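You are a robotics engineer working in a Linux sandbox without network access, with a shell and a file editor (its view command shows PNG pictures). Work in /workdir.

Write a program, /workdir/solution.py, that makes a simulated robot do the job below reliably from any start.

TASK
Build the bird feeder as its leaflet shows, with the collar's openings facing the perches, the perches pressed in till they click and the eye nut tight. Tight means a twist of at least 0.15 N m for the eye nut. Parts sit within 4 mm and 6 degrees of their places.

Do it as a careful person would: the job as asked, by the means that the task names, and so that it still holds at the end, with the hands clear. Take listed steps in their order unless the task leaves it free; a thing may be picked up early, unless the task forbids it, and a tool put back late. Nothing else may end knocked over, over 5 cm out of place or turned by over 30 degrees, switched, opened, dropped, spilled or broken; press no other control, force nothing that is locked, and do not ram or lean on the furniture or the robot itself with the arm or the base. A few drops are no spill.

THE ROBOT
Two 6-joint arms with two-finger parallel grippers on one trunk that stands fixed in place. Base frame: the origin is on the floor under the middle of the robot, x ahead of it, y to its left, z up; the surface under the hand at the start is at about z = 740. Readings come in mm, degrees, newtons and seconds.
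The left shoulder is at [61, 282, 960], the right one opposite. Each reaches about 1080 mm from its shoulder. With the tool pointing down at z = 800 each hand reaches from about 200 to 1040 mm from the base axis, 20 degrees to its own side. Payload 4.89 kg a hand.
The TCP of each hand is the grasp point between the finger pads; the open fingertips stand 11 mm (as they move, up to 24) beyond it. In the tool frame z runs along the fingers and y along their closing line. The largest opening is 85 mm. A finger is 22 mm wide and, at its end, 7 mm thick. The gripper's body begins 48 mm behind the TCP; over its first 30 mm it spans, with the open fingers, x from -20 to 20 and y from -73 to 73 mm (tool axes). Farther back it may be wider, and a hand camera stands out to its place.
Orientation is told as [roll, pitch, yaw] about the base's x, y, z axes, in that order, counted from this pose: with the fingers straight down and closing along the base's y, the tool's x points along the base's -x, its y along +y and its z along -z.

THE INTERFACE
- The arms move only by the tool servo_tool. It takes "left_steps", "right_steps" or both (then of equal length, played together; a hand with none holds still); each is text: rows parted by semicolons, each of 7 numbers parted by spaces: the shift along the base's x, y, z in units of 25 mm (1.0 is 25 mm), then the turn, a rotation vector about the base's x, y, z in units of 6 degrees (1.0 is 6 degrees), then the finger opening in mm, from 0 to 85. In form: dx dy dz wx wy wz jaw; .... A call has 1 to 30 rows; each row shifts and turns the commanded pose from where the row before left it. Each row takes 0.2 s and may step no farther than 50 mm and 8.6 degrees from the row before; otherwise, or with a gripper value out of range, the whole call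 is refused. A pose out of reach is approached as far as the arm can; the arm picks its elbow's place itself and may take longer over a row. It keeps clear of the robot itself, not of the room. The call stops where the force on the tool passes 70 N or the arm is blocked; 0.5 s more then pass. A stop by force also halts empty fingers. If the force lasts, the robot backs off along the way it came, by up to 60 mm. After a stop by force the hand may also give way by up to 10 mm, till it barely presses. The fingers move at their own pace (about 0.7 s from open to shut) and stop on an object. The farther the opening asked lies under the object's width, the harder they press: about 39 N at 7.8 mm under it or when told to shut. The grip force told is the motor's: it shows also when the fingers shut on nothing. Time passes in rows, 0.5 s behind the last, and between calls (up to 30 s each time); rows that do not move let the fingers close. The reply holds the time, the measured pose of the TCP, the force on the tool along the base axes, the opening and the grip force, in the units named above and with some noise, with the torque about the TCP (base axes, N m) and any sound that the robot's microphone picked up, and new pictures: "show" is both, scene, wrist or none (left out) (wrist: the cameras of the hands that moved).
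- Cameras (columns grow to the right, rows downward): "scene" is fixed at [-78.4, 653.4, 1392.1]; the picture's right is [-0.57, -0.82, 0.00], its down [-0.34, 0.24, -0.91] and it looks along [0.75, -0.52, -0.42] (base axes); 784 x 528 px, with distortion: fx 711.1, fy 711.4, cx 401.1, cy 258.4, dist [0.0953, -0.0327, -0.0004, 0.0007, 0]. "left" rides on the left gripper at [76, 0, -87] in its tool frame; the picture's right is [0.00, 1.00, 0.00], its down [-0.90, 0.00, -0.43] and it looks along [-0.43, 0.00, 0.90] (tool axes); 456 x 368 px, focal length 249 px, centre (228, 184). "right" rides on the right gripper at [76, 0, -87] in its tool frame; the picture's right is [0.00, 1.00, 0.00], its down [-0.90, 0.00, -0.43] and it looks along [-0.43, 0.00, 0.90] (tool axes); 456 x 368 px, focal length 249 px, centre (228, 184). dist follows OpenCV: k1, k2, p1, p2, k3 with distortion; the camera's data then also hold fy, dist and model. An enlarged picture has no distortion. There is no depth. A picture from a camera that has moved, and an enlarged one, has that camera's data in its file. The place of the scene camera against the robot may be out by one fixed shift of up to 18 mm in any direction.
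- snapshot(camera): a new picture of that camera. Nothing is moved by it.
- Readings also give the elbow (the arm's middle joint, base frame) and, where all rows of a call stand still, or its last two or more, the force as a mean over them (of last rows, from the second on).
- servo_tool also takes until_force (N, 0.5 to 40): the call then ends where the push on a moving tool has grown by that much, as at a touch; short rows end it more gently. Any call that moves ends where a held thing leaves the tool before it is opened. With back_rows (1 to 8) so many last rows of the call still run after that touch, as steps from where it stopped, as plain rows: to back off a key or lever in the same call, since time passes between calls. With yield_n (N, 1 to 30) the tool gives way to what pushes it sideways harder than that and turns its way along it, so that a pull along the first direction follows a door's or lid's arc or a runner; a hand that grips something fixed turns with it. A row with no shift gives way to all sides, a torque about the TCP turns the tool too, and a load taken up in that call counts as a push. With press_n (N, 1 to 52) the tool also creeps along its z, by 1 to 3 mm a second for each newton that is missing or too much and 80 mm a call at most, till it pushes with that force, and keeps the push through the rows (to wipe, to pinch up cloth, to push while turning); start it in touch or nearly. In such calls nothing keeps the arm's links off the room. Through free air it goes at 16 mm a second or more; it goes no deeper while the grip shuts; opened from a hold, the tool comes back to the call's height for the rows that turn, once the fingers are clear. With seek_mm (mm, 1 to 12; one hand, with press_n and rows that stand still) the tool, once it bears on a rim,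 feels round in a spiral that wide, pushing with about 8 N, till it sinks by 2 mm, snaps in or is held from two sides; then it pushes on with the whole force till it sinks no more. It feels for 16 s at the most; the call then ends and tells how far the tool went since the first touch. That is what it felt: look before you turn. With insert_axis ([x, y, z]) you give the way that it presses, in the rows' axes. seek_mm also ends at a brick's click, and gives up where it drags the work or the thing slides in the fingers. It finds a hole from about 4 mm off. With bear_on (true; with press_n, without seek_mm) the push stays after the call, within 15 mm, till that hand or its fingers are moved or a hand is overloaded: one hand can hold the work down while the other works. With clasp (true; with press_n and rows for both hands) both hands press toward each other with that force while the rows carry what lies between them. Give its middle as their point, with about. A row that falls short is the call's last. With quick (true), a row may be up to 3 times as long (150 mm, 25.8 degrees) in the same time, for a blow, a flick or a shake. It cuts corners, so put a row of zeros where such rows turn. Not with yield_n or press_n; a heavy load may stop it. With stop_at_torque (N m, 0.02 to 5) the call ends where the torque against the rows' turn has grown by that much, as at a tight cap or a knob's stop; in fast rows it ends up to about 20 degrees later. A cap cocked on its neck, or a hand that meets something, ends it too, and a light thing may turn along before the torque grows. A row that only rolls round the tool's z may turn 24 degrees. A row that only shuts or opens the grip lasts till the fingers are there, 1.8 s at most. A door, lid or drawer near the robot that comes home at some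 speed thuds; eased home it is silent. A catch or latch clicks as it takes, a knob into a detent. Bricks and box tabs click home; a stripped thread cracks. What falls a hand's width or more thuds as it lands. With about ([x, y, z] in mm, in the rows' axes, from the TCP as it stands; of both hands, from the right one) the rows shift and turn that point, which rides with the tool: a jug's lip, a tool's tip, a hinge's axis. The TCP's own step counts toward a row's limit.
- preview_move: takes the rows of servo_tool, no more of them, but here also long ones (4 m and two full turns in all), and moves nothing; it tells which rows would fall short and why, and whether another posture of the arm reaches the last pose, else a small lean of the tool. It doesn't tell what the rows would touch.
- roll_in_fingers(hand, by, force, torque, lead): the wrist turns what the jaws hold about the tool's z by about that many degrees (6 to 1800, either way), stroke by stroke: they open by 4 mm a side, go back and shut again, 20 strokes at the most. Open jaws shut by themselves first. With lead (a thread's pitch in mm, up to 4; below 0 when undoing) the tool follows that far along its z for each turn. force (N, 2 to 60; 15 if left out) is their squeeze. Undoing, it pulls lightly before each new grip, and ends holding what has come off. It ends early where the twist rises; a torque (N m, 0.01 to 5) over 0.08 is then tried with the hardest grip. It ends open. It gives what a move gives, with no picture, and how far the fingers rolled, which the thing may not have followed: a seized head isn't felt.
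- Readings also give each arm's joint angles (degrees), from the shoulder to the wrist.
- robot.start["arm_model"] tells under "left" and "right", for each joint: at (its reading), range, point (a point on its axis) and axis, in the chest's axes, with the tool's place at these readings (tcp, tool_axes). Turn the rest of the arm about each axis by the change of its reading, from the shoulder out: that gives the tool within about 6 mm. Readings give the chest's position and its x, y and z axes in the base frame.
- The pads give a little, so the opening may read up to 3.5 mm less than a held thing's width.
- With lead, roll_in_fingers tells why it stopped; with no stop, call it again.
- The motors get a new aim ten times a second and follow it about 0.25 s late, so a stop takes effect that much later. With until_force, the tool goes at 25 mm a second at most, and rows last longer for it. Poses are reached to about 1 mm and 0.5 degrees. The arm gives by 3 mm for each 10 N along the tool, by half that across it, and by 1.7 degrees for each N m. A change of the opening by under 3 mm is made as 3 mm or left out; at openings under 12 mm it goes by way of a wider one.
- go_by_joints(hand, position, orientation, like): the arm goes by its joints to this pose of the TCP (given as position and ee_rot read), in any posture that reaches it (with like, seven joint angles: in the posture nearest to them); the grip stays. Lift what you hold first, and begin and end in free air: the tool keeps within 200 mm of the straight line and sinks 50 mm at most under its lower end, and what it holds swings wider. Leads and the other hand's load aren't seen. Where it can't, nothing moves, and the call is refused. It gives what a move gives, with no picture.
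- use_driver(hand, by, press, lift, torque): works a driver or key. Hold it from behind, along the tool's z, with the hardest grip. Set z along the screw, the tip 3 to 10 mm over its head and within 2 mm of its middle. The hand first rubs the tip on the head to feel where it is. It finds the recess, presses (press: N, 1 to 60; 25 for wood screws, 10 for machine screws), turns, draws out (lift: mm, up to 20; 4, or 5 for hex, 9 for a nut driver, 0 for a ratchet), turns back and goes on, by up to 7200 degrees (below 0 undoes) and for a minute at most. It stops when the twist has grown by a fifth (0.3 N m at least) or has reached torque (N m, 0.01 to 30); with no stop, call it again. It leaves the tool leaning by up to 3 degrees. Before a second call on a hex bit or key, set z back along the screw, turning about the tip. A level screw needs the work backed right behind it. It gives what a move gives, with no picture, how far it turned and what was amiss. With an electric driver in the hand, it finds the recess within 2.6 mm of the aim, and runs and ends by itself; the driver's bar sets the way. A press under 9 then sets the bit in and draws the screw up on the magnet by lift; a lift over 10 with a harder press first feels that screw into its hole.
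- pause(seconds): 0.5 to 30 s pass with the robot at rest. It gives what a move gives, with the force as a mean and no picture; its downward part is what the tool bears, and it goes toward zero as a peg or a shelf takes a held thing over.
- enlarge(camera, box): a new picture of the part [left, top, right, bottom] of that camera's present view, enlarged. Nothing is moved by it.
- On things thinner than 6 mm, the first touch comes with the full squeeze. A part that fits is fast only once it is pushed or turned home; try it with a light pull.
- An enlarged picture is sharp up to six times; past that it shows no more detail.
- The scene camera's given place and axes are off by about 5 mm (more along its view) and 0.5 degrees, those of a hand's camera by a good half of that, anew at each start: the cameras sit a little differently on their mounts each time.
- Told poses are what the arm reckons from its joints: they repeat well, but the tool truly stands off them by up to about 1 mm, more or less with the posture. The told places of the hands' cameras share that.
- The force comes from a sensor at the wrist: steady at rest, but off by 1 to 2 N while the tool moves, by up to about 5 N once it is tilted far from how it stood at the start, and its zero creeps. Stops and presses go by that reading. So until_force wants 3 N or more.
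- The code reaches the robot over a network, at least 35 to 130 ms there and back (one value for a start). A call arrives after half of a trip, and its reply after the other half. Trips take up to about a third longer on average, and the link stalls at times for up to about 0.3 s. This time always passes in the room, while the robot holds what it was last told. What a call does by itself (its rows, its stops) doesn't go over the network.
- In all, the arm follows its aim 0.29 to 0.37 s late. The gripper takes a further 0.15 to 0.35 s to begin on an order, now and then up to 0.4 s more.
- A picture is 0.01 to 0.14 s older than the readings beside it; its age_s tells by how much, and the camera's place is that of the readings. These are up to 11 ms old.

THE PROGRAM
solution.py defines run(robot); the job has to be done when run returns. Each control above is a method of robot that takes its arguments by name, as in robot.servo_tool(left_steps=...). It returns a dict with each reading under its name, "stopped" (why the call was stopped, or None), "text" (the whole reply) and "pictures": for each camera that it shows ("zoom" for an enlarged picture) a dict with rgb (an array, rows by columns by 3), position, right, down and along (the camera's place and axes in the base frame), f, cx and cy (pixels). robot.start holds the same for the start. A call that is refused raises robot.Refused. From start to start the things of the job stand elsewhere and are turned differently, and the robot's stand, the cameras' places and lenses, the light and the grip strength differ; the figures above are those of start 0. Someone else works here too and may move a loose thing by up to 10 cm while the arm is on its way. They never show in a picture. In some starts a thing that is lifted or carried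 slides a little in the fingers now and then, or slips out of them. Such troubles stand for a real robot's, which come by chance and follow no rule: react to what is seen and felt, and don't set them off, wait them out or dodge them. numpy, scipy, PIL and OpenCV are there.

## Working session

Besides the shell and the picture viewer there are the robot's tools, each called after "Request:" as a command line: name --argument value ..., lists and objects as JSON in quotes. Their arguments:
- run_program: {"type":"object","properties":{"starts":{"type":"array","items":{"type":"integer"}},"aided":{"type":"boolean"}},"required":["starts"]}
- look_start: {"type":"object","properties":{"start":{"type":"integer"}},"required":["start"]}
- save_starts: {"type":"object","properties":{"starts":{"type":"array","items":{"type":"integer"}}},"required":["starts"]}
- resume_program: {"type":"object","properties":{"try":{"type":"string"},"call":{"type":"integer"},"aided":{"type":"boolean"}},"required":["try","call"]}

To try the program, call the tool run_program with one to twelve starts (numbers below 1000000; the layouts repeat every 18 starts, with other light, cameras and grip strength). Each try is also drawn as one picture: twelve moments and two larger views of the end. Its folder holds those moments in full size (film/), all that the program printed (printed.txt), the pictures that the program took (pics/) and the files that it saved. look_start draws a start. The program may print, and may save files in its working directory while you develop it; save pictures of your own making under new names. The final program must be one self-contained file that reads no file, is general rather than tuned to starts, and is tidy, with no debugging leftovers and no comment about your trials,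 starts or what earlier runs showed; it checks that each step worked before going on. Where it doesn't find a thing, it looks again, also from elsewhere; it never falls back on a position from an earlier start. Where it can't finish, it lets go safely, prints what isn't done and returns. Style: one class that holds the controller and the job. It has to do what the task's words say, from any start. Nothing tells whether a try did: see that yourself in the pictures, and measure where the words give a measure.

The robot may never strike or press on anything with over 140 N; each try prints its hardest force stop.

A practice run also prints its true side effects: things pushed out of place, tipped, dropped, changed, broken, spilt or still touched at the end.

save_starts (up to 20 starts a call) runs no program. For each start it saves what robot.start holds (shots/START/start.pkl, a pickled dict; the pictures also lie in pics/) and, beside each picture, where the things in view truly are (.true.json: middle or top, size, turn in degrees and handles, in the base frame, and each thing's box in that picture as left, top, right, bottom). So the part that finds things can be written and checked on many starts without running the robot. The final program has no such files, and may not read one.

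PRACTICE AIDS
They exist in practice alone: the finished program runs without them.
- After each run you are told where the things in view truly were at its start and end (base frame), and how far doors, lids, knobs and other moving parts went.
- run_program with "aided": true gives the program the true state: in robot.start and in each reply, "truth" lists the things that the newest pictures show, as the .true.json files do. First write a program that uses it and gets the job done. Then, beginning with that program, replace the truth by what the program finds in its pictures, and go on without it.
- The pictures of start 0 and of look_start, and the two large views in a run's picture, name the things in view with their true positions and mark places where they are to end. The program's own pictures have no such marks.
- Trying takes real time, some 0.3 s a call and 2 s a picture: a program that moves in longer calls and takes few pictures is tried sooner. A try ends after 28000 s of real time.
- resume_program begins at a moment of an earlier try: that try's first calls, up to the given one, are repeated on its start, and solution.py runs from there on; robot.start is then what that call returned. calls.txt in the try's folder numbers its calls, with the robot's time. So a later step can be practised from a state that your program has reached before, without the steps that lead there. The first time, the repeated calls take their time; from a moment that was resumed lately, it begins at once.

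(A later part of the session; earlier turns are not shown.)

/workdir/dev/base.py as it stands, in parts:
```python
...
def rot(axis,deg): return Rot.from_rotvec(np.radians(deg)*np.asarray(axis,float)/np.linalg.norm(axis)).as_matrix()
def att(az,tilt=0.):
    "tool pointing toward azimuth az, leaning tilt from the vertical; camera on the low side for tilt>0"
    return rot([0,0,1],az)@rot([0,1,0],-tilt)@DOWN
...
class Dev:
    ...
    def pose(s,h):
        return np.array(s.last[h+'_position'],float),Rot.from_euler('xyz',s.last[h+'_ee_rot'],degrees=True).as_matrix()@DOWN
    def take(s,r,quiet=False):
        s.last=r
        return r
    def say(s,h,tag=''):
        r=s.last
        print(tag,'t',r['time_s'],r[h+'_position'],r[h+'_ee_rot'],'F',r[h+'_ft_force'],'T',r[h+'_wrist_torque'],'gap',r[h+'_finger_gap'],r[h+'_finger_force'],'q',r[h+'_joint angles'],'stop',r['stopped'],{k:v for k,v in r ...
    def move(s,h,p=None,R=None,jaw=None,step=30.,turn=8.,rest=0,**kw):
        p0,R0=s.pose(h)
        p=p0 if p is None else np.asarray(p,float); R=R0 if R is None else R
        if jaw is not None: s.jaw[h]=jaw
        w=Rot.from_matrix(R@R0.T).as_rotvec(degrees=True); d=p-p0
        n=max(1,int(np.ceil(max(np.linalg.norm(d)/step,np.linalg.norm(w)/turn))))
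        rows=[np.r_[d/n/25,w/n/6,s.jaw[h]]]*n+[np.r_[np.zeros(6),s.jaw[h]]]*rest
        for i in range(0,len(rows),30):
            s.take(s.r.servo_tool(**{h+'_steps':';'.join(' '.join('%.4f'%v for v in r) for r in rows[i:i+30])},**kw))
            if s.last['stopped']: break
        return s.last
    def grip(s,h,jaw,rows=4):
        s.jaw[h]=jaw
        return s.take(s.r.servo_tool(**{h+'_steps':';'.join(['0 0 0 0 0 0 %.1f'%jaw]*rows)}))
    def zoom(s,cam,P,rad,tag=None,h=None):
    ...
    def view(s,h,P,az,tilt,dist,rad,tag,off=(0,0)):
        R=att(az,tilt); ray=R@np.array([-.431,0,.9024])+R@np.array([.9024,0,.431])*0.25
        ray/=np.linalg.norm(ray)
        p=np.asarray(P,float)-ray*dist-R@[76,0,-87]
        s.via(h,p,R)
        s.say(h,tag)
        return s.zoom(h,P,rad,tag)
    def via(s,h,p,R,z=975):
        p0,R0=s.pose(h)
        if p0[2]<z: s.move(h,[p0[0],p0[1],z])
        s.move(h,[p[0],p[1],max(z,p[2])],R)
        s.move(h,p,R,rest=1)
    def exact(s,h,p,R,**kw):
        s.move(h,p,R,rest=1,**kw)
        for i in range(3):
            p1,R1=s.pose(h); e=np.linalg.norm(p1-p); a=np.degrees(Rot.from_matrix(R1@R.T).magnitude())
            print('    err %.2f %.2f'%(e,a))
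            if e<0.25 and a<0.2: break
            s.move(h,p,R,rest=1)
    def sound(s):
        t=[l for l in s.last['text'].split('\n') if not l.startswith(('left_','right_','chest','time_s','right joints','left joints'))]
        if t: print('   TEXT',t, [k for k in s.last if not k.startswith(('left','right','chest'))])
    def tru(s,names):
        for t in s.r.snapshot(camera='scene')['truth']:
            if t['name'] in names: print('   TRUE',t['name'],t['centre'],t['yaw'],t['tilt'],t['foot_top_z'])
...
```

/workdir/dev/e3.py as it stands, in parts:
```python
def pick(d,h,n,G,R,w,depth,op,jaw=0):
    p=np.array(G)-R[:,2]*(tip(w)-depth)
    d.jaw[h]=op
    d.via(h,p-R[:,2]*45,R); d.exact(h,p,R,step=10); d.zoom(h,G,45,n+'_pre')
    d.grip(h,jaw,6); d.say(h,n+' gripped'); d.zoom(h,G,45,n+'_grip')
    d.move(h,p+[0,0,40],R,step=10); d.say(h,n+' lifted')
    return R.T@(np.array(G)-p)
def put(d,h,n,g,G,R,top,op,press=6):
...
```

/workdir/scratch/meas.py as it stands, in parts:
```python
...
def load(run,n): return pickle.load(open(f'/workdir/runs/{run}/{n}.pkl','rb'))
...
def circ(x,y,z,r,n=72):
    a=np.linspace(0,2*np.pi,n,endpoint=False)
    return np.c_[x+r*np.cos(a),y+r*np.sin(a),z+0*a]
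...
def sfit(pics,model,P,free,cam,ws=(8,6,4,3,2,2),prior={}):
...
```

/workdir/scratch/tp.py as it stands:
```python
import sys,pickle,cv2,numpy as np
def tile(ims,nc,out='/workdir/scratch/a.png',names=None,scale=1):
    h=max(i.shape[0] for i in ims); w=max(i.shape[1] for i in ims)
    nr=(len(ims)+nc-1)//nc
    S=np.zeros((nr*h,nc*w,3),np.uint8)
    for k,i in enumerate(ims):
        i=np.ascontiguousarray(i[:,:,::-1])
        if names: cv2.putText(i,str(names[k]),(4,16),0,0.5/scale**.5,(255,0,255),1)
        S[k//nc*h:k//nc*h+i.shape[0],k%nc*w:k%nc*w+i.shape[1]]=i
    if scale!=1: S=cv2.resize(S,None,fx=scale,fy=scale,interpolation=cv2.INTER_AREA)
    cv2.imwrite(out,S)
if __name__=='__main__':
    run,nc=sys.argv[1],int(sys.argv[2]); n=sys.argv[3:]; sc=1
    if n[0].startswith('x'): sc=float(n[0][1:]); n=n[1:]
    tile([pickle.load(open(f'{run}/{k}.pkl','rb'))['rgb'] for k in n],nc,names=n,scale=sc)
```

```bash
cd /workdir; sed -e 's/ q \[.*\] stop/ stop/' -e 's/stopped in row \([0-9]*\).*/ROW\1/' -e 's/ stop None {}//' runs/006_start1/printed.txt | cut -c1-170 | awk '/err/{printf "%s/%s ",$2,$3; next}{print}' | head -90; python3 scratch/tp.py runs/006_start1 4 x0.8 cone_grip cone_hoverfull cone_hover collar_hover perch_grip perch_hover tube_hoverfull top_hover roof_grip roof_hoverfull top_after collar_after
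```

```text
1.36/0.41 0.62/0.51 0.48/0.42 cone gripped t 15.5 [678.2, -212.0, 782.4] [-0.1, -38.3, 15.3] F [-1.8, -0.6, 1.7] T [0.03, -0.26, -0.02] gap 17.2 31.0
cone lifted t 17.2 [678.6, -211.4, 821.5] [0.0, -37.6, 15.2] F [-2.0, -0.7, -0.3] T [0.02, -0.24, -0.05] gap 17.2 31.2
0.35/0.32 0.53/0.46 0.61/0.22 cone hover t 27.5 [827.3, -226.9, 970.7] [-0.4, -38.1, 15.4] F [-2.4, -0.3, 0.2] T [-0.04, -0.25, -0.09] gap 16.7 30.7
cone z 170 left 170.3 t 29.7 [826.9, -227.7, 956.3] [0.1, -37.8, 15.1] F [-2.1, -0.5, 0.0] T [0.0, -0.23, -0.05] gap 16.7 30.9
cone z 155 left 154.6 t 31.3 [827.4, -228.0, 940.6] [-0.3, -38.0, 14.9] F [-1.8, -0.6, -0.3] T [0.03, -0.18, -0.01] gap 16.7 30.6
cone z 105 left 105.7 t 34.8 [827.6, -228.4, 891.7] [0.1, -38.4, 15.1] F [-2.8, 0.1, 0.3] T [-0.07, -0.28, -0.12] gap 16.7 31.1
cone z 55 left 54.7 t 38.2 [827.7, -227.0, 840.7] [0.2, -37.7, 15.1] F [-1.8, 0.1, 0.2] T [-0.08, -0.18, -0.09] gap 16.7 30.4
cone z 5 left 5.7 t 41.6 [827.4, -226.4, 791.7] [-0.3, -38.0, 14.9] F [-1.9, -0.3, 0.5] T [-0.05, -0.17, -0.05] gap 16.7 30.9
cone z -3 left 3.0 t 43.1 [827.2, -226.3, 789.0] [-0.3, -38.3, 14.9] F [-2.2, -0.9, 0.8] T [-0.01, -0.23, -0.04] gap 16.7 30.2 stop ROW3
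   TEXT ["ROW3
cone away t 47.5 [785.8, -237.8, 843.6] [0.2, -38.1, 15.1] F [-1.7, -0.4, 0.1] T [0.0, -0.2, -0.07] gap 40.0 0.1
   TRUE feeder dish [837.0, -224.0, 829.0] -104.0 0 [740.0, 918.0]
   TRUE seed cone [837.0, -223.0, 760.0] 84.0 0 [746.0, 774.0]
0.58/0.31 0.76/0.27 0.81/0.27 collar gripped t 62.4 [726.5, -72.9, 778.9] [0.5, -38.2, 44.4] F [-2.1, -0.6, 0.2] T [0.05, -0.22, -0.16] gap 58.1 30.8
collar lifted t 64.2 [726.4, -73.3, 818.7] [-0.1, -38.3, 45.3] F [-1.6, -0.4, -1.1] T [0.06, -0.22, -0.17] gap 58.1 30.2
0.32/0.14 0.80/0.14 0.45/0.14 collar hover t 74.7 [831.1, -223.3, 967.5] [-0.2, -38.3, -14.1] F [-2.3, -1.4, 0.3] T [0.1, -0.25, 0.16] gap 58.1 30.8
collar z 170 left 170.3 t 76.8 [831.9, -224.7, 953.2] [0.0, -37.9, -13.8] F [-1.4, -1.3, 0.1] T [0.07, -0.15, 0.14] gap 58.1 31.0
collar z 155 left 154.9 t 78.4 [831.6, -223.6, 937.8] [0.0, -37.9, -13.8] F [-1.0, -1.6, -0.2] T [0.11, -0.14, 0.16] gap 58.1 30.5
collar z 105 left 105.8 t 81.8 [832.0, -223.5, 888.7] [0.6, -38.0, -14.6] F [-1.0, -1.4, 0.4] T [0.09, -0.09, 0.14] gap 58.1 31.3
collar z 55 left 55.2 t 85.2 [831.1, -223.7, 838.1] [0.1, -38.2, -14.0] F [-1.4, -1.1, 0.8] T [0.06, -0.09, 0.11] gap 58.1 30.6
collar z 5 left 4.4 t 88.6 [831.4, -223.3, 787.3] [-0.5, -38.0, -13.6] F [-1.0, -2.1, -0.2] T [0.16, -0.14, 0.2] gap 58.1 30.6
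collar z -3 left 2.3 t 90.0 [831.4, -223.4, 785.2] [-0.2, -38.3, -13.9] F [-1.7, -1.2, 1.9] T [0.05, -0.16, 0.1] gap 58.1 31.2 stop ROW2
   TEXT ["ROW2
collar away t 94.2 [789.4, -213.2, 840.0] [-0.3, -38.0, -13.6] F [-1.1, -1.8, 0.9] T [0.15, -0.08, 0.14] gap 71.9 0.0
   TRUE feeder dish [837.0, -224.0, 829.0] -104.0 0 [740.0, 918.0]
   TRUE port collar [837.0, -224.0, 766.0] 76.0 0 [746.0, 786.0]
0.63/0.37 0.71/0.20 1.10/0.20 perch gripped t 110.7 [875.8, -38.2, 790.6] [0.2, -30.3, 104.7] F [-1.0, 0.6, -1.2] T [0.06, -0.09, -0.12] gap 14.1 31.5
perch lifted t 112.7 [874.9, -37.6, 831.0] [-0.2, -29.9, 104.4] F [-1.4, 1.6, -2.1] T [-0.03, -0.12, -0.13] gap 14.1 30.9
0.94/0.14 0.64/0.62 0.62/0.20 perch hover t 125.7 [842.5, -167.5, 818.8] [0.3, -29.7, -14.0] F [-1.4, -1.1, 0.6] T [0.09, -0.15, 0.09] gap 14.1 31.2
perch z 10 left 9.6 t 127.8 [842.0, -166.1, 803.3] [0.1, -30.1, -13.9] F [-1.0, -1.0, 0.8] T [0.07, -0.08, 0.1] gap 14.1 31.3
perch z -3 left 2.2 t 129.8 [841.9, -165.8, 795.9] [-0.4, -30.3, -13.7] F [-1.4, -0.9, 2.6] T [0.08, -0.11, 0.09] gap 14.1 30.9 stop ROW4
   TEXT ["ROW4
   TRUE feeder dish [837.0, -224.0, 829.0] -104.0 0 [740.0, 918.0]
   TRUE perch [852.0, -168.0, 769.0] -104.0 0 [751.0, 787.0]
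   TRUE perch [940.0, -10.0, 764.0] 14.0 0 [746.0, 782.0]
press t 131.9 [842.0, -165.8, 795.9] [-0.1, -30.1, -13.8] F [-1.1, -1.2, 5.7] T [0.04, -0.08, 0.07] gap 14.1 31.2
press t 133.5 [841.7, -166.2, 795.8] [0.0, -30.2, -13.9] F [-1.2, -0.4, 6.6] T [0.07, -0.18, 0.09] gap 14.1 30.7
press t 135.2 [842.0, -165.9, 795.8] [-0.1, -30.3, -13.9] F [-2.2, -1.1, 10.6] T [0.03, -0.11, 0.06] gap 14.1 30.6
press t 136.8 [842.0, -165.8, 795.7] [-0.1, -30.4, -13.9] F [-3.1, -1.6, 12.4] T [0.0, -0.12, 0.07] gap 14.1 31.1
press t 138.4 [842.0, -165.8, 795.6] [-0.1, -30.5, -13.9] F [-3.5, -1.7, 15.8] T [-0.03, -0.08, 0.04] gap 14.1 30.7
press t 140.0 [842.0, -165.9, 795.6] [0.1, -30.6, -13.9] F [-2.8, -0.6, 16.9] T [0.04, -0.18, 0.09] gap 14.1 31.7
   TRUE feeder dish [837.0, -224.0, 829.0] -104.0 0 [740.0, 918.0]
   TRUE perch [852.0, -168.0, 769.0] -104.0 0 [751.0, 787.0]
   TRUE perch [940.0, -10.0, 764.0] 14.0 0 [746.0, 782.0]
away t 144.7 [807.4, -157.8, 845.5] [-0.2, -30.1, -13.8] F [-0.9, -1.1, 0.3] T [0.08, -0.11, 0.07] gap 22.4 0.0
   TRUE feeder dish [837.0, -224.0, 829.0] -104.0 0 [740.0, 918.0]
   TRUE perch [852.0, -168.0, 769.0] -104.0 0 [751.0, 787.0]
   TRUE perch [940.0, -10.0, 764.0] 14.0 0 [746.0, 782.0]
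0.86/0.32 0.54/0.31 0.54/0.26 tube gripped t 159.2 [972.0, -290.6, 838.0] [-0.1, -37.7, -15.3] F [-1.2, -0.6, 0.7] T [0.03, -0.12, 0.09] gap 49.5 30.8
tube lifted t 161.2 [972.4, -290.9, 878.3] [-0.1, -37.7, -14.8] F [-1.0, -0.6, -0.2] T [0.0, -0.13, 0.05] gap 49.5 30.9
0.40/0.13 0.63/0.13 0.63/0.44 tube hover t 171.2 [830.1, -225.4, 1030.2] [-0.1, -37.9, 5.1] F [-1.3, -0.3, 0.7] T [-0.04, -0.06, -0.02] gap 49.5 31.1
tube z 145 left 144.8 t 173.3 [830.1, -225.1, 1015.0] [-0.1, -37.9, 5.1] F [-1.9, -1.1, 0.7] T [0.04, -0.12, 0.06] gap 49.5 30.3
tube z 130 left 130.2 t 175.0 [829.7, -225.8, 1000.4] [-0.1, -37.9, 5.1] F [-1.2, -1.0, 0.5] T [0.04, -0.05, 0.05] gap 49.5 30.8
tube z 80 left 79.6 t 178.4 [830.2, -225.8, 949.8] [0.4, -38.2, 4.3] F [-1.3, -1.6, 0.6] T [0.09, -0.07, 0.11] gap 49.5 30.9
tube z 30 left 30.0 t 181.8 [830.4, -225.9, 900.2] [-0.2, -38.2, 5.1] F [-2.0, -1.6, 0.0] T [0.1, -0.2, 0.1] gap 49.5 30.5
tube z -3 left 1.9 t 184.5 [830.4, -225.8, 872.1] [-0.3, -38.2, 5.1] F [-1.3, -1.3, 1.7] T [0.08, -0.13, 0.08] gap 49.5 30.5 stop ROW9
   TEXT ["ROW9
tube away t 189.0 [786.9, -229.5, 927.0] [0.2, -37.9, 4.9] F [-1.2, -1.0, -0.2] T [0.06, -0.16, 0.04] gap 70.4 0.0
   TRUE feeder dish [837.0, -224.0, 829.0] -104.0 0 [740.0, 918.0]
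   TRUE seed tube [837.0, -225.0, 824.0] -138.0 0 [774.0, 874.0]
0.82/0.41 0.71/0.18 0.65/0.41 top gripped t 204.9 [748.2, 88.6, 763.1] [-0.2, -25.0, 25.1] F [-1.3, -0.5, 0.5] T [0.04, -0.16, -0.04] gap 57.6 30.3
top lifted t 206.9 [748.6, 88.7, 803.7] [-0.2, -24.9, 25.1] F [-1.3, -0.8, 0.1] T [0.08, -0.14, -0.04] gap 57.6 31.1
0.53/0.43 0.85/0.34 0.28/0.37 top hover t 218.6 [831.9, -225.2, 949.6] [-0.1, -24.7, 5.3] F [-1.0, -0.8, 0.1] T [0.06, -0.12, 0.02] gap 57.6 30.6
top z 50 left 49.5 t 220.7 [830.8, -225.7, 934.1] [-0.1, -25.4, 4.8] F [-1.5, -0.8, 0.6] T [0.05, -0.15, 0.02] gap 57.6 30.1
top z 35 left 35.5 t 222.4 [831.2, -225.4, 920.1] [-0.1, -24.9, 5.2] F [-1.2, -0.3, 0.3] T [-0.01, -0.14, 0.0] gap 57.6 30.9
top z -3 left 4.3 t 225.2 [831.9, -225.4, 888.9] [-0.1, -24.9, 5.2] F [-1.4, -0.7, 1.2] T [0.04, -0.19, 0.02] gap 57.6 30.5 stop ROW10
   TEXT ["ROW10
top away t 229.4 [802.3, -227.8, 952.5] [-0.1, -25.1, 4.7] F [-2.2, -0.8, -0.2] T [0.07, -0.29, 0.0] gap 75.2 0.0
   TRUE feeder dish [837.0, -224.0, 829.0] -104.0 0 [740.0, 918.0]
   TRUE tube top [837.0, -224.0, 873.0] -70.0 0 [866.0, 880.0]
0.87/0.35 0.86/0.28 0.55/0.38 roof gripped t 244.6 [789.5, -480.9, 792.3] [-0.1, -24.8, 0.3] F [-1.3, -0.3, 0.9] T [0.03, -0.12, -0.01] gap 26.8 30.4
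roof lifted t 246.6 [789.0, -480.9, 833.5] [-0.1, -25.3, -0.1] F [-0.7, -1.3, -1.4] T [0.12, -0.14, 0.04] gap 26.8 31.0
1.13/0.18 1.10/0.18 0.67/0.18 roof hover t 257.4 [829.4, -225.6, 979.6] [0.6, -25.0, 4.8] F [-0.8, -0.9, 0.3] T [0.07, -0.11, 0.02] gap 0.0 24.7
roof z 45 left 44.8 t 259.5 [829.1, -225.4, 964.5] [-0.2, -25.0, 5.1] F [-1.1, -0.5, 1.6] T [0.02, -0.05, 0.01] gap 0.0 25.1
roof z 30 left 30.7 t 261.1 [830.1, -225.9, 950.4] [-0.2, -25.1, 5.1] F [-0.9, -0.8, 0.1] T [0.06, -0.12, 0.03] gap 0.0 25.3
roof z -3 left 21.8 t 262.7 [830.1, -225.8, 941.5] [-0.2, -25.0, 5.1] F [-1.7, -1.1, 1.9] T [0.08, -0.05, 0.04] gap 0.0 24.8 stop ROW5
   TEXT ["ROW5
roof away t 267.1 [801.3, -227.6, 1005.0] [0.1, -24.9, 5.0] F [0.0, -0.5, -0.4] T [0.04, -0.03, -0.01] gap 50.4 0.1
   TRUE feeder dish [837.0, -224.0, 829.0] -104.0 0 [740.0, 918.0]
   TRUE rain roof [793.0, -479.0, 758.0] 157.0 0 [740.0, 777.0]
```

View /workdir/scratch/a.png

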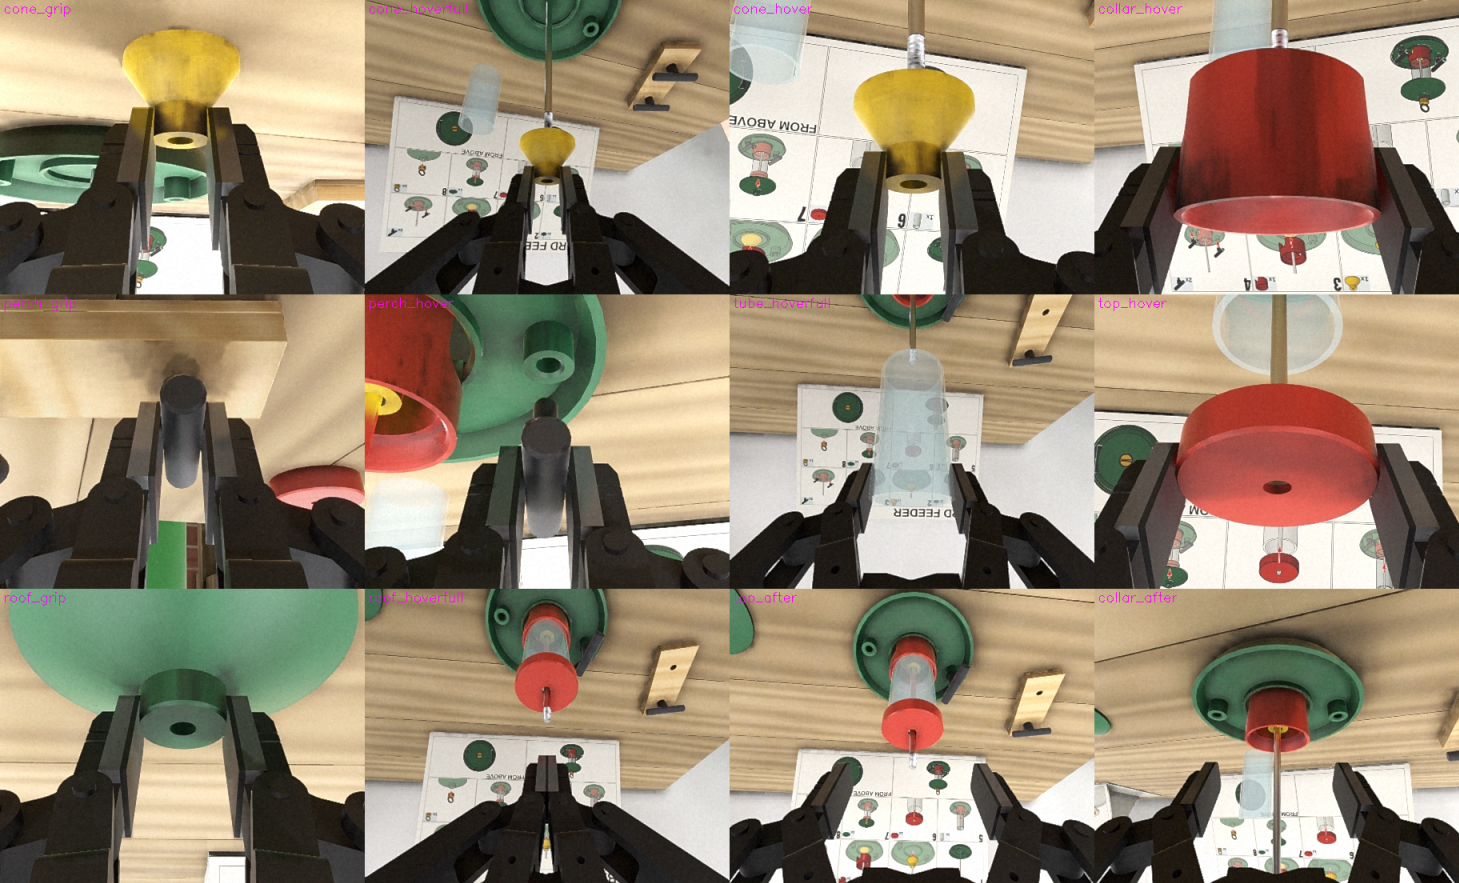

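```bash
cd /workdir; awk '$2>227 && $2<232' runs/006_start1/calls.txt; awk '$2>138 && $2<146' runs/006_start1/calls.txt; cat > dev/e4.py <<'E'
def run(robot):
    d=Dev(robot); h='right'
    d.jaw[h]=0
    def rows(v,n=1,rest=1):
        s=';'.join([' '.join('%.4f'%x for x in np.r_[np.array(v)/25/n,0,0,0,d.jaw[h]])]*n+['0 0 0 0 0 0 %g'%d.jaw[h]]*rest)
        d.take(robot.servo_tool(right_steps=s))
    for f in range(14):
        d.move(h,d.pose(h)[0]-[0,0,1.5],step=1,rest=2); d.say(h,'press'); d.sound()
        if d.last['right_ft_force'][2]>42: break
    d.tru(['feeder dish','perch'])
    d.grip(h,22,5); d.move(h,d.pose(h)[0]-d.pose(h)[1][:,2]*70,step=15); d.say(h,'away');d.tru(['feeder dish','perch'])
    d.via(h,np.array([700,-300,900.]),att(10,38))
    cum=np.zeros(3); p0,R0=d.pose(h)
    for v,n,r in [([0,0,0],1,1)]*2+[([.1,0,0],1,1)]*4+[([0,.3,0],1,1)]*4+[([0,0,-1],1,1)]*4+[([0,0,-1],1,6)]*3+[([0,0,0],1,6)]+[([0,0,-8],4,1)]*4+[([0,0,0],1,1)]+[([0,0,20],2,1)]*3:
        rows(v,n,r); cum+=v; p,R=d.pose(h)
        print(v,n,r,np.round(p-p0-cum,1),np.round(Rot.from_matrix(R@R0.T).as_rotvec(degrees=True),1))
E
cat dev/base.py dev/e4.py > solution.py
```

```text
157 227.6 s servo_tool
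158 229.4 s servo_tool
159 229.6 s snapshot
160 229.7 s snapshot
161 231.5 s servo_tool
94 138.4 s servo_tool
95 140.0 s servo_tool
96 140.1 s snapshot
97 140.3 s enlarge
98 142.9 s servo_tool
99 144.7 s servo_tool
100 144.9 s snapshot
```

Request:
resume_program --try "006_start1" --call 95 --aided true

```text
start 1: the program ran to its end; ended at 212 s after 47 calls; force stops 0; side effects: none; picture: runs/007_start1/film.png
truly, at the start (base frame, mm): feeder dish middle [836.0, -224.0, 829.0], turned -104.0 degrees; seed cone middle [688.0, -207.0, 754.0], turned 86.0 degrees; port collar middle [730.0, -67.0, 760.0], turned 135.0 degrees; seed tube middle [978.0, -291.0, 790.0], turned -159.0 degrees; tube top middle [752.0, 92.0, 747.0], turned -49.0 degrees; rain roof middle [796.0, -480.0, 758.0], turned 153.0 degrees; perch middle [872.0, -28.0, 764.0], turned 14.0 degrees; perch middle [940.0, -10.0, 764.0], turned 14.0 degrees; eye nut middle [664.0, 27.0, 749.0], turned -18.0 degrees; perch block middle [906.0, -19.0, 748.0], turned -76.0 degrees
truly, at the end (base frame, mm): feeder dish middle [833.0, -222.0, 829.0], turned -101.0 degrees; seed cone middle [833.0, -222.0, 760.0], turned 87.0 degrees; port collar middle [833.0, -223.0, 766.0], turned 80.0 degrees; seed tube middle [978.0, -291.0, 790.0], turned -159.0 degrees; tube top middle [752.0, 92.0, 747.0], turned -49.0 degrees; rain roof middle [796.0, -480.0, 758.0], turned 153.0 degrees; perch middle [844.0, -166.0, 768.0], turned -101.0 degrees; perch middle [940.0, -10.0, 764.0], turned 14.0 degrees; eye nut middle [664.0, 27.0, 749.0], turned -18.0 degrees; perch block middle [906.0, -19.0, 748.0], turned -76.0 degrees
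-165.8, 785.2] [0.1, -31.2, -14.0] F [-2.5, -2.7, 27.6] T [-0.02, -0.18, 0.06] gap 14.1 30.6 q [12.5, 52.8, 0.0, 81.4, 162.6, 103.3, 23.1] stop None {}
press t 157.8 [842.7, -165.6, 784.5] [0.1, -31.3, -14.1] F [-3.0, -3.4, 28.7] T [0.01, -0.24, 0.1] gap 14.1 30.9 q [12.5, 52.9, 0.0, 81.4, 162.8, 103.4, 23.2] stop None {}
press t 159.5 [842.8, -165.6, 784.3] [0.1, -31.4, -14.1] F [-3.9, -3.5, 31.6] T [-0.01, -0.23, 0.09] gap 14.1 31.1 q [12.5, 52.9, 0.0, 81.4, 162.9, 103.4, 23.2] stop None {}
press t 161.1 [842.8, -165.5, 784.2] [0.1, -31.4, -14.1] F [-4.1, -3.5, 33.3] T [-0.06, -0.21, 0.07] gap 14.1 30.9 q [12.6, 53.0, 0.0, 81.4, 163.0, 103.4, 23.2] stop None {}
press t 162.7 [842.9, -165.4, 784.1] [0.1, -31.6, -14.1] F [-4.9, -4.0, 36.7] T [-0.06, -0.22, 0.06] gap 14.1 29.9 q [12.6, 53.0, 0.0, 81.4, 163.1, 103.5, 23.2] stop None {}
   TRUE feeder dish [838.0, -223.0, 829.0] -105.0 0 [740.0, 918.0]
   TRUE perch [853.0, -167.0, 768.0] -105.0 0 [750.0, 786.0]
   TRUE perch [940.0, -10.0, 764.0] 14.0 0 [746.0, 782.0]
away t 167.6 [806.1, -157.4, 822.9] [-0.2, -29.9, -13.9] F [-0.7, -0.8, -0.2] T [0.04, -0.13, 0.04] gap 22.9 0.0 q [13.8, 46.0, 0.0, 87.2, 160.1, 103.6, 24.5] stop None {}
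   TRUE feeder dish [833.0, -222.0, 829.0] -101.0 0 [740.0, 918.0]
   TRUE perch [844.0, -166.0, 768.0] -101.0 0 [750.0, 786.0]
   TRUE perch [940.0, -10.0, 764.0] 14.0 0 [746.0, 782.0]
[0, 0, 0] 1 1 [0. 0. 0.] [0. 0. 0.]
[0, 0, 0] 1 1 [0. 0. 0.] [0. 0. 0.]
[0.1, 0, 0] 1 1 [-0.1  0.   0. ] [0. 0. 0.]
[0.1, 0, 0] 1 1 [-0.2  0.   0. ] [0. 0. 0.]
[0.1, 0, 0] 1 1 [-0.3  0.   0. ] [0. 0. 0.]
[0.1, 0, 0] 1 1 [-0.4  0.   0. ] [0. 0. 0.]
[0, 0.3, 0] 1 1 [-0.4 -0.3  0. ] [0. 0. 0.]
[0, 0.3, 0] 1 1 [-0.4 -0.6  0. ] [0. 0. 0.]
[0, 0.3, 0] 1 1 [ 0.2 -0.2 -0.1] [0. 0. 0.]
[0, 0.3, 0] 1 1 [ 0.2 -0.5 -0.1] [0. 0. 0.]
[0, 0, -1] 1 1 [-0.6  0.2  0.4] [0. 0. 0.]
[0, 0, -1] 1 1 [-0.3 -0.1  0.2] [0. 0. 0.]
[0, 0, -1] 1 1 [-0.2 -0.1  0.3] [0. 0. 0.]
[0, 0, -1] 1 1 [-0.3  0.1  0.2] [0. 0. 0.]
[0, 0, -1] 1 6 [-0.4  0.1  0.4] [0. 0. 0.]
[0, 0, -1] 1 6 [-0.4  0.1  0.4] [0. 0. 0.]
[0, 0, -1] 1 6 [-0.4 -0.1  0.2] [0. 0. 0.]
[0, 0, 0] 1 6 [-0.4 -0.1  0.2] [0. 0. 0.]
[0, 0, -8] 4 1 [-0.5 -0.   0.5] [0. 0. 0.]
[0, 0, -8] 4 1 [-0.5 -0.1  0.6] [0. 0. 0.]
[0, 0, -8] 4 1 [-0.5 -0.4  0.3] [0. 0. 0.]
[0, 0, -8] 4 1 [-0.2 -0.2  0.7] [0. 0. 0.]
[0, 0, 0] 1 1 [-0.1 -0.2  0.7] [0. 0. 0.]
[0, 0, 20] 2 1 [-0.3 -0.4  0.6] [0. 0. 0.]
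[0, 0, 20] 2 1 [-0.3 -0.4  0.1] [0. 0. 0.]
[0, 0, 20] 2 1 [-0.  -0.2  0.5] [0. 0. 0.]
```

```bash
cd /workdir; sed -e 's/ q \[.*\] stop/ stop/' -e 's/ stop None {}//' runs/007_start1/printed.txt | cut -c1-200 | head -18; ls runs/007_start1/film
```

```text
press t 141.7 [841.6, -166.0, 794.3] [0.0, -30.7, -14.0] F [-4.3, -1.5, 18.2] T [0.05, -0.21, 0.09] gap 14.1 30.8 stop None {'heard': 'snap'}
   TEXT ['heard: snap'] ['stopped', 'text', 'time_s', 'heard', 'truth', 'pictures']
press t 143.3 [841.7, -165.9, 794.3] [0.0, -30.8, -14.0] F [-5.4, -3.4, 21.6] T [0.03, -0.19, 0.08] gap 14.1 30.7
press t 144.9 [841.7, -165.9, 794.2] [0.1, -31.0, -14.0] F [-3.9, -1.5, 23.0] T [0.04, -0.3, 0.08] gap 14.1 30.5
press t 146.5 [841.9, -165.7, 793.3] [0.1, -31.1, -14.0] F [-3.9, -1.6, 24.2] T [0.03, -0.39, 0.1] gap 14.1 30.8
press t 148.1 [842.0, -165.7, 792.9] [0.1, -31.1, -14.0] F [-4.6, -1.6, 25.5] T [-0.01, -0.41, 0.09] gap 14.1 30.5
press t 149.8 [842.0, -165.7, 792.8] [0.1, -31.2, -14.0] F [-4.8, -1.9, 27.8] T [-0.01, -0.38, 0.1] gap 14.1 30.4
press t 151.4 [842.1, -165.8, 792.4] [0.2, -31.3, -14.1] F [-5.9, -2.5, 31.5] T [0.04, -0.41, 0.11] gap 14.1 30.5
press t 153.0 [842.7, -165.8, 787.3] [0.1, -31.1, -14.0] F [-2.9, -2.2, 24.5] T [0.08, -0.29, 0.14] gap 14.1 30.5
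press t 154.6 [842.9, -165.8, 785.7] [0.1, -31.1, -14.0] F [-3.6, -1.6, 25.7] T [0.02, -0.18, 0.08] gap 14.1 31.0
press t 156.2 [842.8, -165.8, 785.2] [0.1, -31.2, -14.0] F [-2.5, -2.7, 27.6] T [-0.02, -0.18, 0.06] gap 14.1 30.6
press t 157.8 [842.7, -165.6, 784.5] [0.1, -31.3, -14.1] F [-3.0, -3.4, 28.7] T [0.01, -0.24, 0.1] gap 14.1 30.9
press t 159.5 [842.8, -165.6, 784.3] [0.1, -31.4, -14.1] F [-3.9, -3.5, 31.6] T [-0.01, -0.23, 0.09] gap 14.1 31.1
press t 161.1 [842.8, -165.5, 784.2] [0.1, -31.4, -14.1] F [-4.1, -3.5, 33.3] T [-0.06, -0.21, 0.07] gap 14.1 30.9
press t 162.7 [842.9, -165.4, 784.1] [0.1, -31.6, -14.1] F [-4.9, -4.0, 36.7] T [-0.06, -0.22, 0.06] gap 14.1 29.9
   TRUE feeder dish [838.0, -223.0, 829.0] -105.0 0 [740.0, 918.0]
   TRUE perch [853.0, -167.0, 768.0] -105.0 0 [750.0, 786.0]
   TRUE perch [940.0, -10.0, 764.0] 14.0 0 [746.0, 782.0]
00_0s.png
01_19s.png
02_38s.png
03_50s.png
04_69s.png
05_89s.png
06_105s.png
07_126s.png
08_150s.png
09_163s.png
10_187s.png
11_212s.png
```

```bash
cd /workdir; python3 - <<'E'
s=open('dev/base.py').read()
s=s.replace("""        n=max(1,int(np.ceil(max(np.linalg.norm(d)/step""","""        if np.linalg.norm(w)<0.7: w=w*0
        n=max(1,int(np.ceil(max(np.linalg.norm(d)/step""")
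s=s.replace("if e<0.25 and a<0.2: break\n            s.move(h,p,R,rest=1)","if e<0.8: break\n            s.move(h,p,R,rest=1)").replace("            print('    err %.2f %.2f'%(e,a))\n","")
s=s.replace("""'q',r[h+'_joint angles'],'stop',r['stopped'],{k:v for k,v in r.items() if 'sound' in k or 'heard' in k})""","""'q7',r[h+'_joint angles'][-1],(r['stopped'] or '')[:90],r.get('heard',''))""")
s=s.replace("        if t: print('   TEXT'","        if 0: print('   TEXT'")
open('dev/base.py','w').write(s)
e=open('dev/e3.py').read()
open('dev/pp.py','w').write(e[:e.index('def run')])
E
cat > dev/e5.py <<'E'
def run(robot):
    d=Dev(robot); h='right'; X,Y=837.,-225.
    g=pick(d,h,'roof',[796,-481.1,776],att(0,20),28,7,60)
    put(d,h,'roof',g,[X,Y,905],att(5,20),60,50); d.tru(['feeder dish','rain roof'])
    Rn=rot([0,0,1],-21)@rot([1,0,0],108.3); a=Rn[:,2]; c=np.array([664,25.6,748.6]); G=c-a*15
    print('G',G)
    R=att(69,44)
    g=pick(d,h,'nut',G,R,25,5,50)
    d.tru(['eye nut'])
    R2=att(0,-52)
    p=np.array([720,-420,749.5])-R2@g
    d.via(h,p+[0,0,30],R2,z=1000); d.say(h,'over'); d.zoom('scene',[720,-420,790],90,'flipS'); d.zoom(h,[720,-420,790],40,'flip')
    d.move(h,p-[0,0,5],R2,step=3,until_force=4); d.say(h,'down'); d.zoom('scene',[720,-420,770],90,'flipS2')
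    d.grip(h,55,5); d.say(h,'open'); d.move(h,d.pose(h)[0]-R2[:,2]*60,R2,step=15); d.tru(['eye nut'])
    d.view(h,[720,-420,760],0,0,200,45,'stand0'); d.view(h,[720,-420,760],60,0,200,45,'stand1')
E
cat dev/base.py dev/pp.py dev/e5.py > solution.py
```

```text
(no output)
```

Request:
resume_program --try "006_start1" --call 158 --aided true

```text
start 1: the program crashed; ended at 250 s after 14 calls; force stops 0; side effects: sf roof is still touched; picture: runs/008_start1/film.png
truly, at the start (base frame, mm): feeder dish middle [836.0, -224.0, 829.0], turned -104.0 degrees; seed cone middle [688.0, -207.0, 754.0], turned 86.0 degrees; port collar middle [730.0, -67.0, 760.0], turned 135.0 degrees; seed tube middle [978.0, -291.0, 790.0], turned -159.0 degrees; tube top middle [752.0, 92.0, 747.0], turned -49.0 degrees; rain roof middle [796.0, -480.0, 758.0], turned 153.0 degrees; perch middle [872.0, -28.0, 764.0], turned 14.0 degrees; perch middle [940.0, -10.0, 764.0], turned 14.0 degrees; eye nut middle [664.0, 27.0, 749.0], turned -18.0 degrees; perch block middle [906.0, -19.0, 748.0], turned -76.0 degrees
truly, at the end (base frame, mm): feeder dish middle [837.0, -224.0, 829.0], turned -104.0 degrees; seed cone middle [837.0, -223.0, 760.0], turned 84.0 degrees; port collar middle [837.0, -224.0, 766.0], turned 76.0 degrees; seed tube middle [836.0, -225.0, 824.0], turned -136.0 degrees; tube top middle [837.0, -224.0, 873.0], turned -70.0 degrees; rain roof middle [837.0, -225.0, 945.0], turned 162.0 degrees; perch middle [852.0, -168.0, 769.0], turned -104.0 degrees; perch middle [940.0, -10.0, 764.0], turned 14.0 degrees; eye nut middle [664.0, 27.0, 749.0], turned -18.0 degrees; perch block middle [906.0, -19.0, 748.0], turned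 -76.0 degrees; leaflet middle [1167.0, -245.0, 873.0], turned -89.0 degrees
roof gripped t 240.3 [790.1, -481.2, 791.5] [0.3, -19.8, -0.1] F [-0.3, -0.5, 0.9] T [0.02, -0.02, 0.02] gap 26.8 31.2 q7 -16.4  
roof lifted t 242.1 [790.7, -481.1, 831.6] [0.3, -19.8, -0.1] F [-0.8, -0.8, -1.4] T [0.08, -0.13, 0.0] gap 26.8 30.8 q7 -16.3  
roof hover t 249.2 [831.6, -225.5, 980.5] [-0.2, -20.3, 4.8] F [-0.9, -1.0, -0.1] T [0.11, -0.09, 0.04] gap 26.8 30.6 q7 -0.3  
Traceback (most recent call last):
  File "solution.py", line 106, in run
    put(d,h,'roof',g,[X,Y,905],att(5,20),60,50); d.tru(['feeder dish','rain roof'])
    ~~~^^^^^^^^^^^^^^^^^^^^^^^^^^^^^^^^^^^^^^^^
  File "solution.py", line 94, in put
    d.snap(h,n+'_hoverfull'); d.zoom(h,np.array(G)+[0,0,top-15],45,n+'_hover'); d.zoom('scene',np.array(G)+[0,0,top-15],60,n+'_hoverS')
                                                                                ~~~~~~^^^^^^^^^^^^^^^^^^^^^^^^^^^^^^^^^^^^^^^^^^^^^^^^^
  File "solution.py", line 38, in zoom
    if cam=='scene': pic=s.r.start['pictures']['scene']
                         ~~~~~~~~~~~~~~~~~~~~~^^^^^^^^^
KeyError: 'scene'
```

```bash
cd /workdir; python3 - <<'E'
s=open('dev/base.py').read()
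s=s.replace("if cam=='scene': pic=s.r.start['pictures']['scene']","if cam=='scene':\n            if not hasattr(s,'sc'): s.sc=s.r.snapshot(camera='scene')['pictures']['scene']\n            pic=s.sc")
open('dev/base.py','w').write(s)
E
cat dev/base.py dev/pp.py dev/e5.py > solution.py
```

```text
(no output)
```

Request:
resume_program --try "006_start1" --call 158 --aided true

```text
start 1: the program ran to its end; ended at 300 s after 50 calls; force stops 0; side effects: none; picture: runs/009_start1/film.png
truly, at the start (base frame, mm): feeder dish middle [836.0, -224.0, 829.0], turned -104.0 degrees; seed cone middle [688.0, -207.0, 754.0], turned 86.0 degrees; port collar middle [730.0, -67.0, 760.0], turned 135.0 degrees; seed tube middle [978.0, -291.0, 790.0], turned -159.0 degrees; tube top middle [752.0, 92.0, 747.0], turned -49.0 degrees; rain roof middle [796.0, -480.0, 758.0], turned 153.0 degrees; perch middle [872.0, -28.0, 764.0], turned 14.0 degrees; perch middle [940.0, -10.0, 764.0], turned 14.0 degrees; eye nut middle [664.0, 27.0, 749.0], turned -18.0 degrees; perch block middle [906.0, -19.0, 748.0], turned -76.0 degrees
truly, at the end (base frame, mm): feeder dish middle [837.0, -224.0, 829.0], turned -104.0 degrees; seed cone middle [837.0, -223.0, 760.0], turned 84.0 degrees; port collar middle [837.0, -224.0, 766.0], turned 76.0 degrees; seed tube middle [836.0, -225.0, 824.0], turned -136.0 degrees; rain roof middle [837.0, -225.0, 889.0], turned 162.0 degrees; perch middle [852.0, -168.0, 769.0], turned -104.0 degrees; perch middle [940.0, -10.0, 764.0], turned 14.0 degrees; eye nut middle [722.0, -421.0, 761.0], turned -110.0 degrees; fountain top middle [775.0, -735.0, 750.0], turned 0.0 degrees; perch block middle [906.0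, -19.0, 748.0], turned -76.0 degrees; leaflet middle [1167.0, -245.0, 873.0], turned -89.0 degrees
roof gripped t 240.3 [790.1, -481.2, 791.5] [0.3, -19.8, -0.1] F [-0.3, -0.5, 0.9] T [0.02, -0.02, 0.02] gap 26.8 31.2 q7 -16.4  
roof lifted t 242.1 [790.7, -481.1, 831.6] [0.3, -19.8, -0.1] F [-0.8, -0.8, -1.4] T [0.08, -0.13, 0.0] gap 26.8 30.8 q7 -16.3  
roof hover t 249.2 [831.7, -225.3, 980.7] [-0.2, -20.2, 4.8] F [-0.9, -1.0, -0.1] T [0.11, -0.09, 0.04] gap 26.8 30.7 q7 -0.3  
roof z 45 left 44.3 t 251.5 [831.6, -225.9, 964.6] [-0.2, -20.2, 4.8] F [-0.8, -1.0, -0.4] T [0.1, -0.07, 0.04] gap 26.8 31.1 q7 -0.4  
roof z 30 left 29.8 t 253.1 [830.8, -225.5, 950.1] [-0.2, -20.2, 4.8] F [-0.6, -0.5, -0.7] T [0.05, -0.09, 0.03] gap 26.8 30.6 q7 -0.3  
roof z -3 left 5.4 t 255.7 [832.1, -225.5, 925.7] [-0.2, -20.3, 4.8] F [-0.4, -0.3, 1.2] T [0.03, -0.09, 0.0] gap 26.8 30.3 q7 -0.3 stopped in row 9 (right hand): the force on the tool changed by as much as was asked; the  
roof away t 259.9 [808.0, -227.6, 991.4] [-0.2, -20.3, 4.8] F [0.0, -0.9, 0.5] T [0.1, 0.03, 0.01] gap 49.9 0.0 q7 -0.3  
   TRUE feeder dish [837.0, -224.0, 829.0] -104.0 0 [740.0, 918.0]
   TRUE rain roof [837.0, -225.0, 889.0] 162.0 0 [871.0, 908.0]
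G [669.10365493  38.89547564 753.30988684]
nut gripped t 270.0 [664.8, 27.2, 766.7] [-0.1, -43.9, 69.2] F [-0.4, -0.7, -0.3] T [0.08, -0.05, -0.1] gap 24.4 30.3 q7 -44.4  
nut lifted t 271.8 [663.7, 26.4, 806.7] [0.0, -43.8, 69.1] F [-1.3, -0.1, -1.2] T [0.06, -0.11, -0.21] gap 24.4 31.0 q7 -44.4  
   TRUE eye nut [664.0, 26.0, 789.0] -18.0 108 [768.0, 810.0]
over t 280.8 [735.2, -419.6, 790.6] [-0.2, 51.8, -0.2] F [2.2, 0.0, -0.9] T [0.06, 0.24, 0.08] gap 24.4 30.6 q7 -5.4  
down t 284.1 [734.7, -420.2, 763.1] [-0.1, 51.8, -0.1] F [2.7, -0.2, 0.7] T [0.11, 0.34, 0.05] gap 24.4 30.8 q7 -5.5 stopped in row 12 (right hand): the force on the tool changed by as much as was asked; the 
open t 286.7 [734.7, -420.2, 763.1] [-0.2, 51.8, -0.1] F [2.6, -0.1, -0.6] T [0.07, 0.31, 0.07] gap 55.7 0.0 q7 -5.5  
   TRUE eye nut [722.0, -421.0, 761.0] -110.0 0 [740.0, 782.0]
stand0 t 293.6 [756.2, -420.5, 869.1] [0.3, -0.1, 0.1] F [0.0, 0.5, -0.3] T [-0.07, 0.01, 0.01] gap 55.7 0.0 q7 -11.3  
stand1 t 299.7 [738.1, -388.9, 869.0] [-0.2, 0.1, 59.8] F [0.8, 0.3, -0.3] T [-0.03, 0.12, 0.02] gap 55.7 0.0 q7 -68.6
```

```bash
cd /workdir/scratch; cat > m3.py <<'E'
from meas import *
P0=pickle.load(open('P.pkl','rb')); cam=np.array([P0['c%d'%i] for i in range(6)])
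def nut(P,n):
    R=rot([0,0,1],P['yaw']); o=np.array([P['x'],P['y'],740+P['z']])
    cl=[np.vstack([circ(0,0,0,P['R'],48),circ(0,0,P['h1'],P['R'],48),circ(0,0,P['h2'],P['r2'],48)])]
    a=np.linspace(0,2*np.pi,17); b=np.linspace(0,2*np.pi,12,endpoint=False)
    sec=[np.c_[(P['Rr']+P['rr']*np.cos(b))*np.cos(t),P['rr']*np.sin(b),P['zr']+(P['Rr']+P['rr']*np.cos(b))*np.sin(t)] for t in a]
    cl+=[np.vstack(sec[i:i+2]) for i in range(16)]
    return [c@R.T+o for c in cl],[]
pics={n:load('009_start1',n) for n in('stand0','stand1')}
P=dict(x=722,y=-422,z=0,yaw=70,R=12.5,h1=12,h2=16,r2=4,Rr=12,rr=2.5,zr=27)
P,_=sfit(pics,nut,P,['x','y','z','yaw'],cam,ws=(10,8,6,4))
P,ims=sfit(pics,nut,P,['x','y','z','yaw','R','h1','Rr','rr','zr'],cam,ws=(4,3,2,2))
tile([cv2.resize(i,(456,368)) for i in ims]+[load('009_start1','flip')['rgb'],cv2.resize(load('009_start1','flipS2')['rgb'],(548,368))[:,46:502],load('009_start1','roof_hover')['rgb'],load('009_start1','roof_after')['rgb']],3)
E
python3 m3.py; tail -1 ../runs/009_start1/calls.txt
```

```text
med 0.49 {'x': 722.93, 'y': -422.03, 'z': -1.27, 'yaw': 70.52}
med 0.45 {'x': 722.83, 'y': -422.11, 'z': -0.61, 'yaw': 69.01, 'R': 12.47, 'h1': 12.2, 'Rr': 12.35, 'rr': 2.06, 'zr': 26.59}
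208 299.8 s enlarge
```

View /workdir/scratch/a.png

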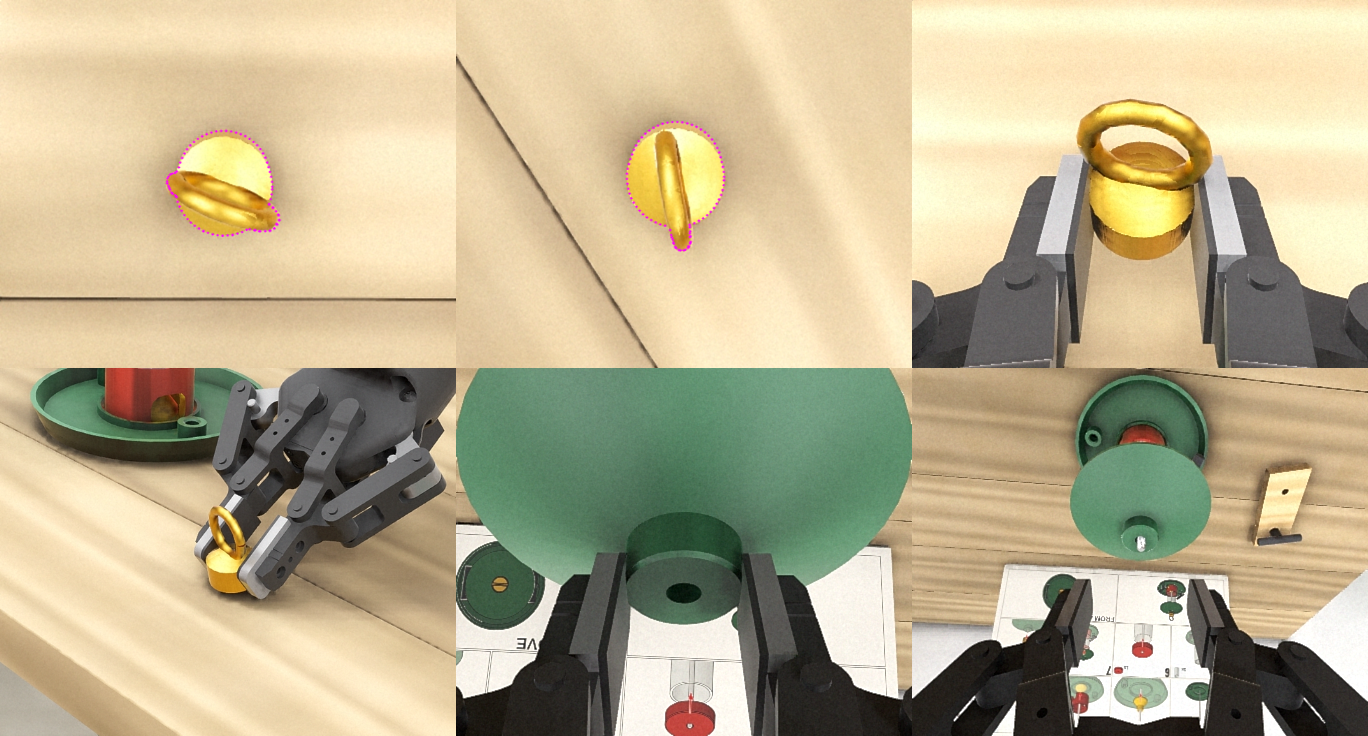

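```bash
cd /workdir; cat > dev/e6.py <<'E'
def run(robot):
    d=Dev(robot); h='right'; X,Y=837.2,-225.2
    R=att(70,0)
    g=pick(d,h,'nut2',[722.9,-422.1,767],R,5,8,35)
    d.tru(['eye nut'])
    R=att(95,0); p=np.array([X,Y,918+27])-R@g
    d.via(h,p+[0,0,8],R,z=1000); d.exact(h,p+[0,0,5],R); d.say(h,'hover'); d.zoom(h,[X,Y,925],35,'nut_hover'); d.zoom('scene',[X,Y,925],40,'nut_hoverS')
    d.move(h,p-[0,0,8],R,step=2,until_force=4); d.say(h,'touch %.1f'%(d.pose(h)[0][2]-p[2])); d.tru(['eye nut']); d.zoom('scene',[X,Y,925],40,'nut_touchS')
    def rows(dz,w,n,rest=2,**kw):
        s=';'.join(['0 0 %.4f 0 0 %.4f %g'%(dz/25/n,w/6/n,d.jaw[h])]*n+['0 0 0 0 0 0 %g'%d.jaw[h]]*rest)
        d.take(robot.servo_tool(right_steps=s,**kw))
    rows(-1,0,1); d.say(h,'press')
    for k in range(24):
        for j in range(2):
            rows(-.25,-90,8,stop_at_torque=0.25); d.say(h,'turn%d dz %.1f'%(k,d.pose(h)[0][2]-p[2]))
            if d.last['stopped']: break
        d.tru(['eye nut','feeder dish'])
        if d.last['stopped']: break
        d.grip(h,42,4); rows(0,180,8); d.grip(h,0,5)
    d.zoom('scene',[X,Y,925],40,'nut_endS')
E
cat dev/base.py dev/pp.py dev/e6.py > solution.py
```

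```text
(no output)
```

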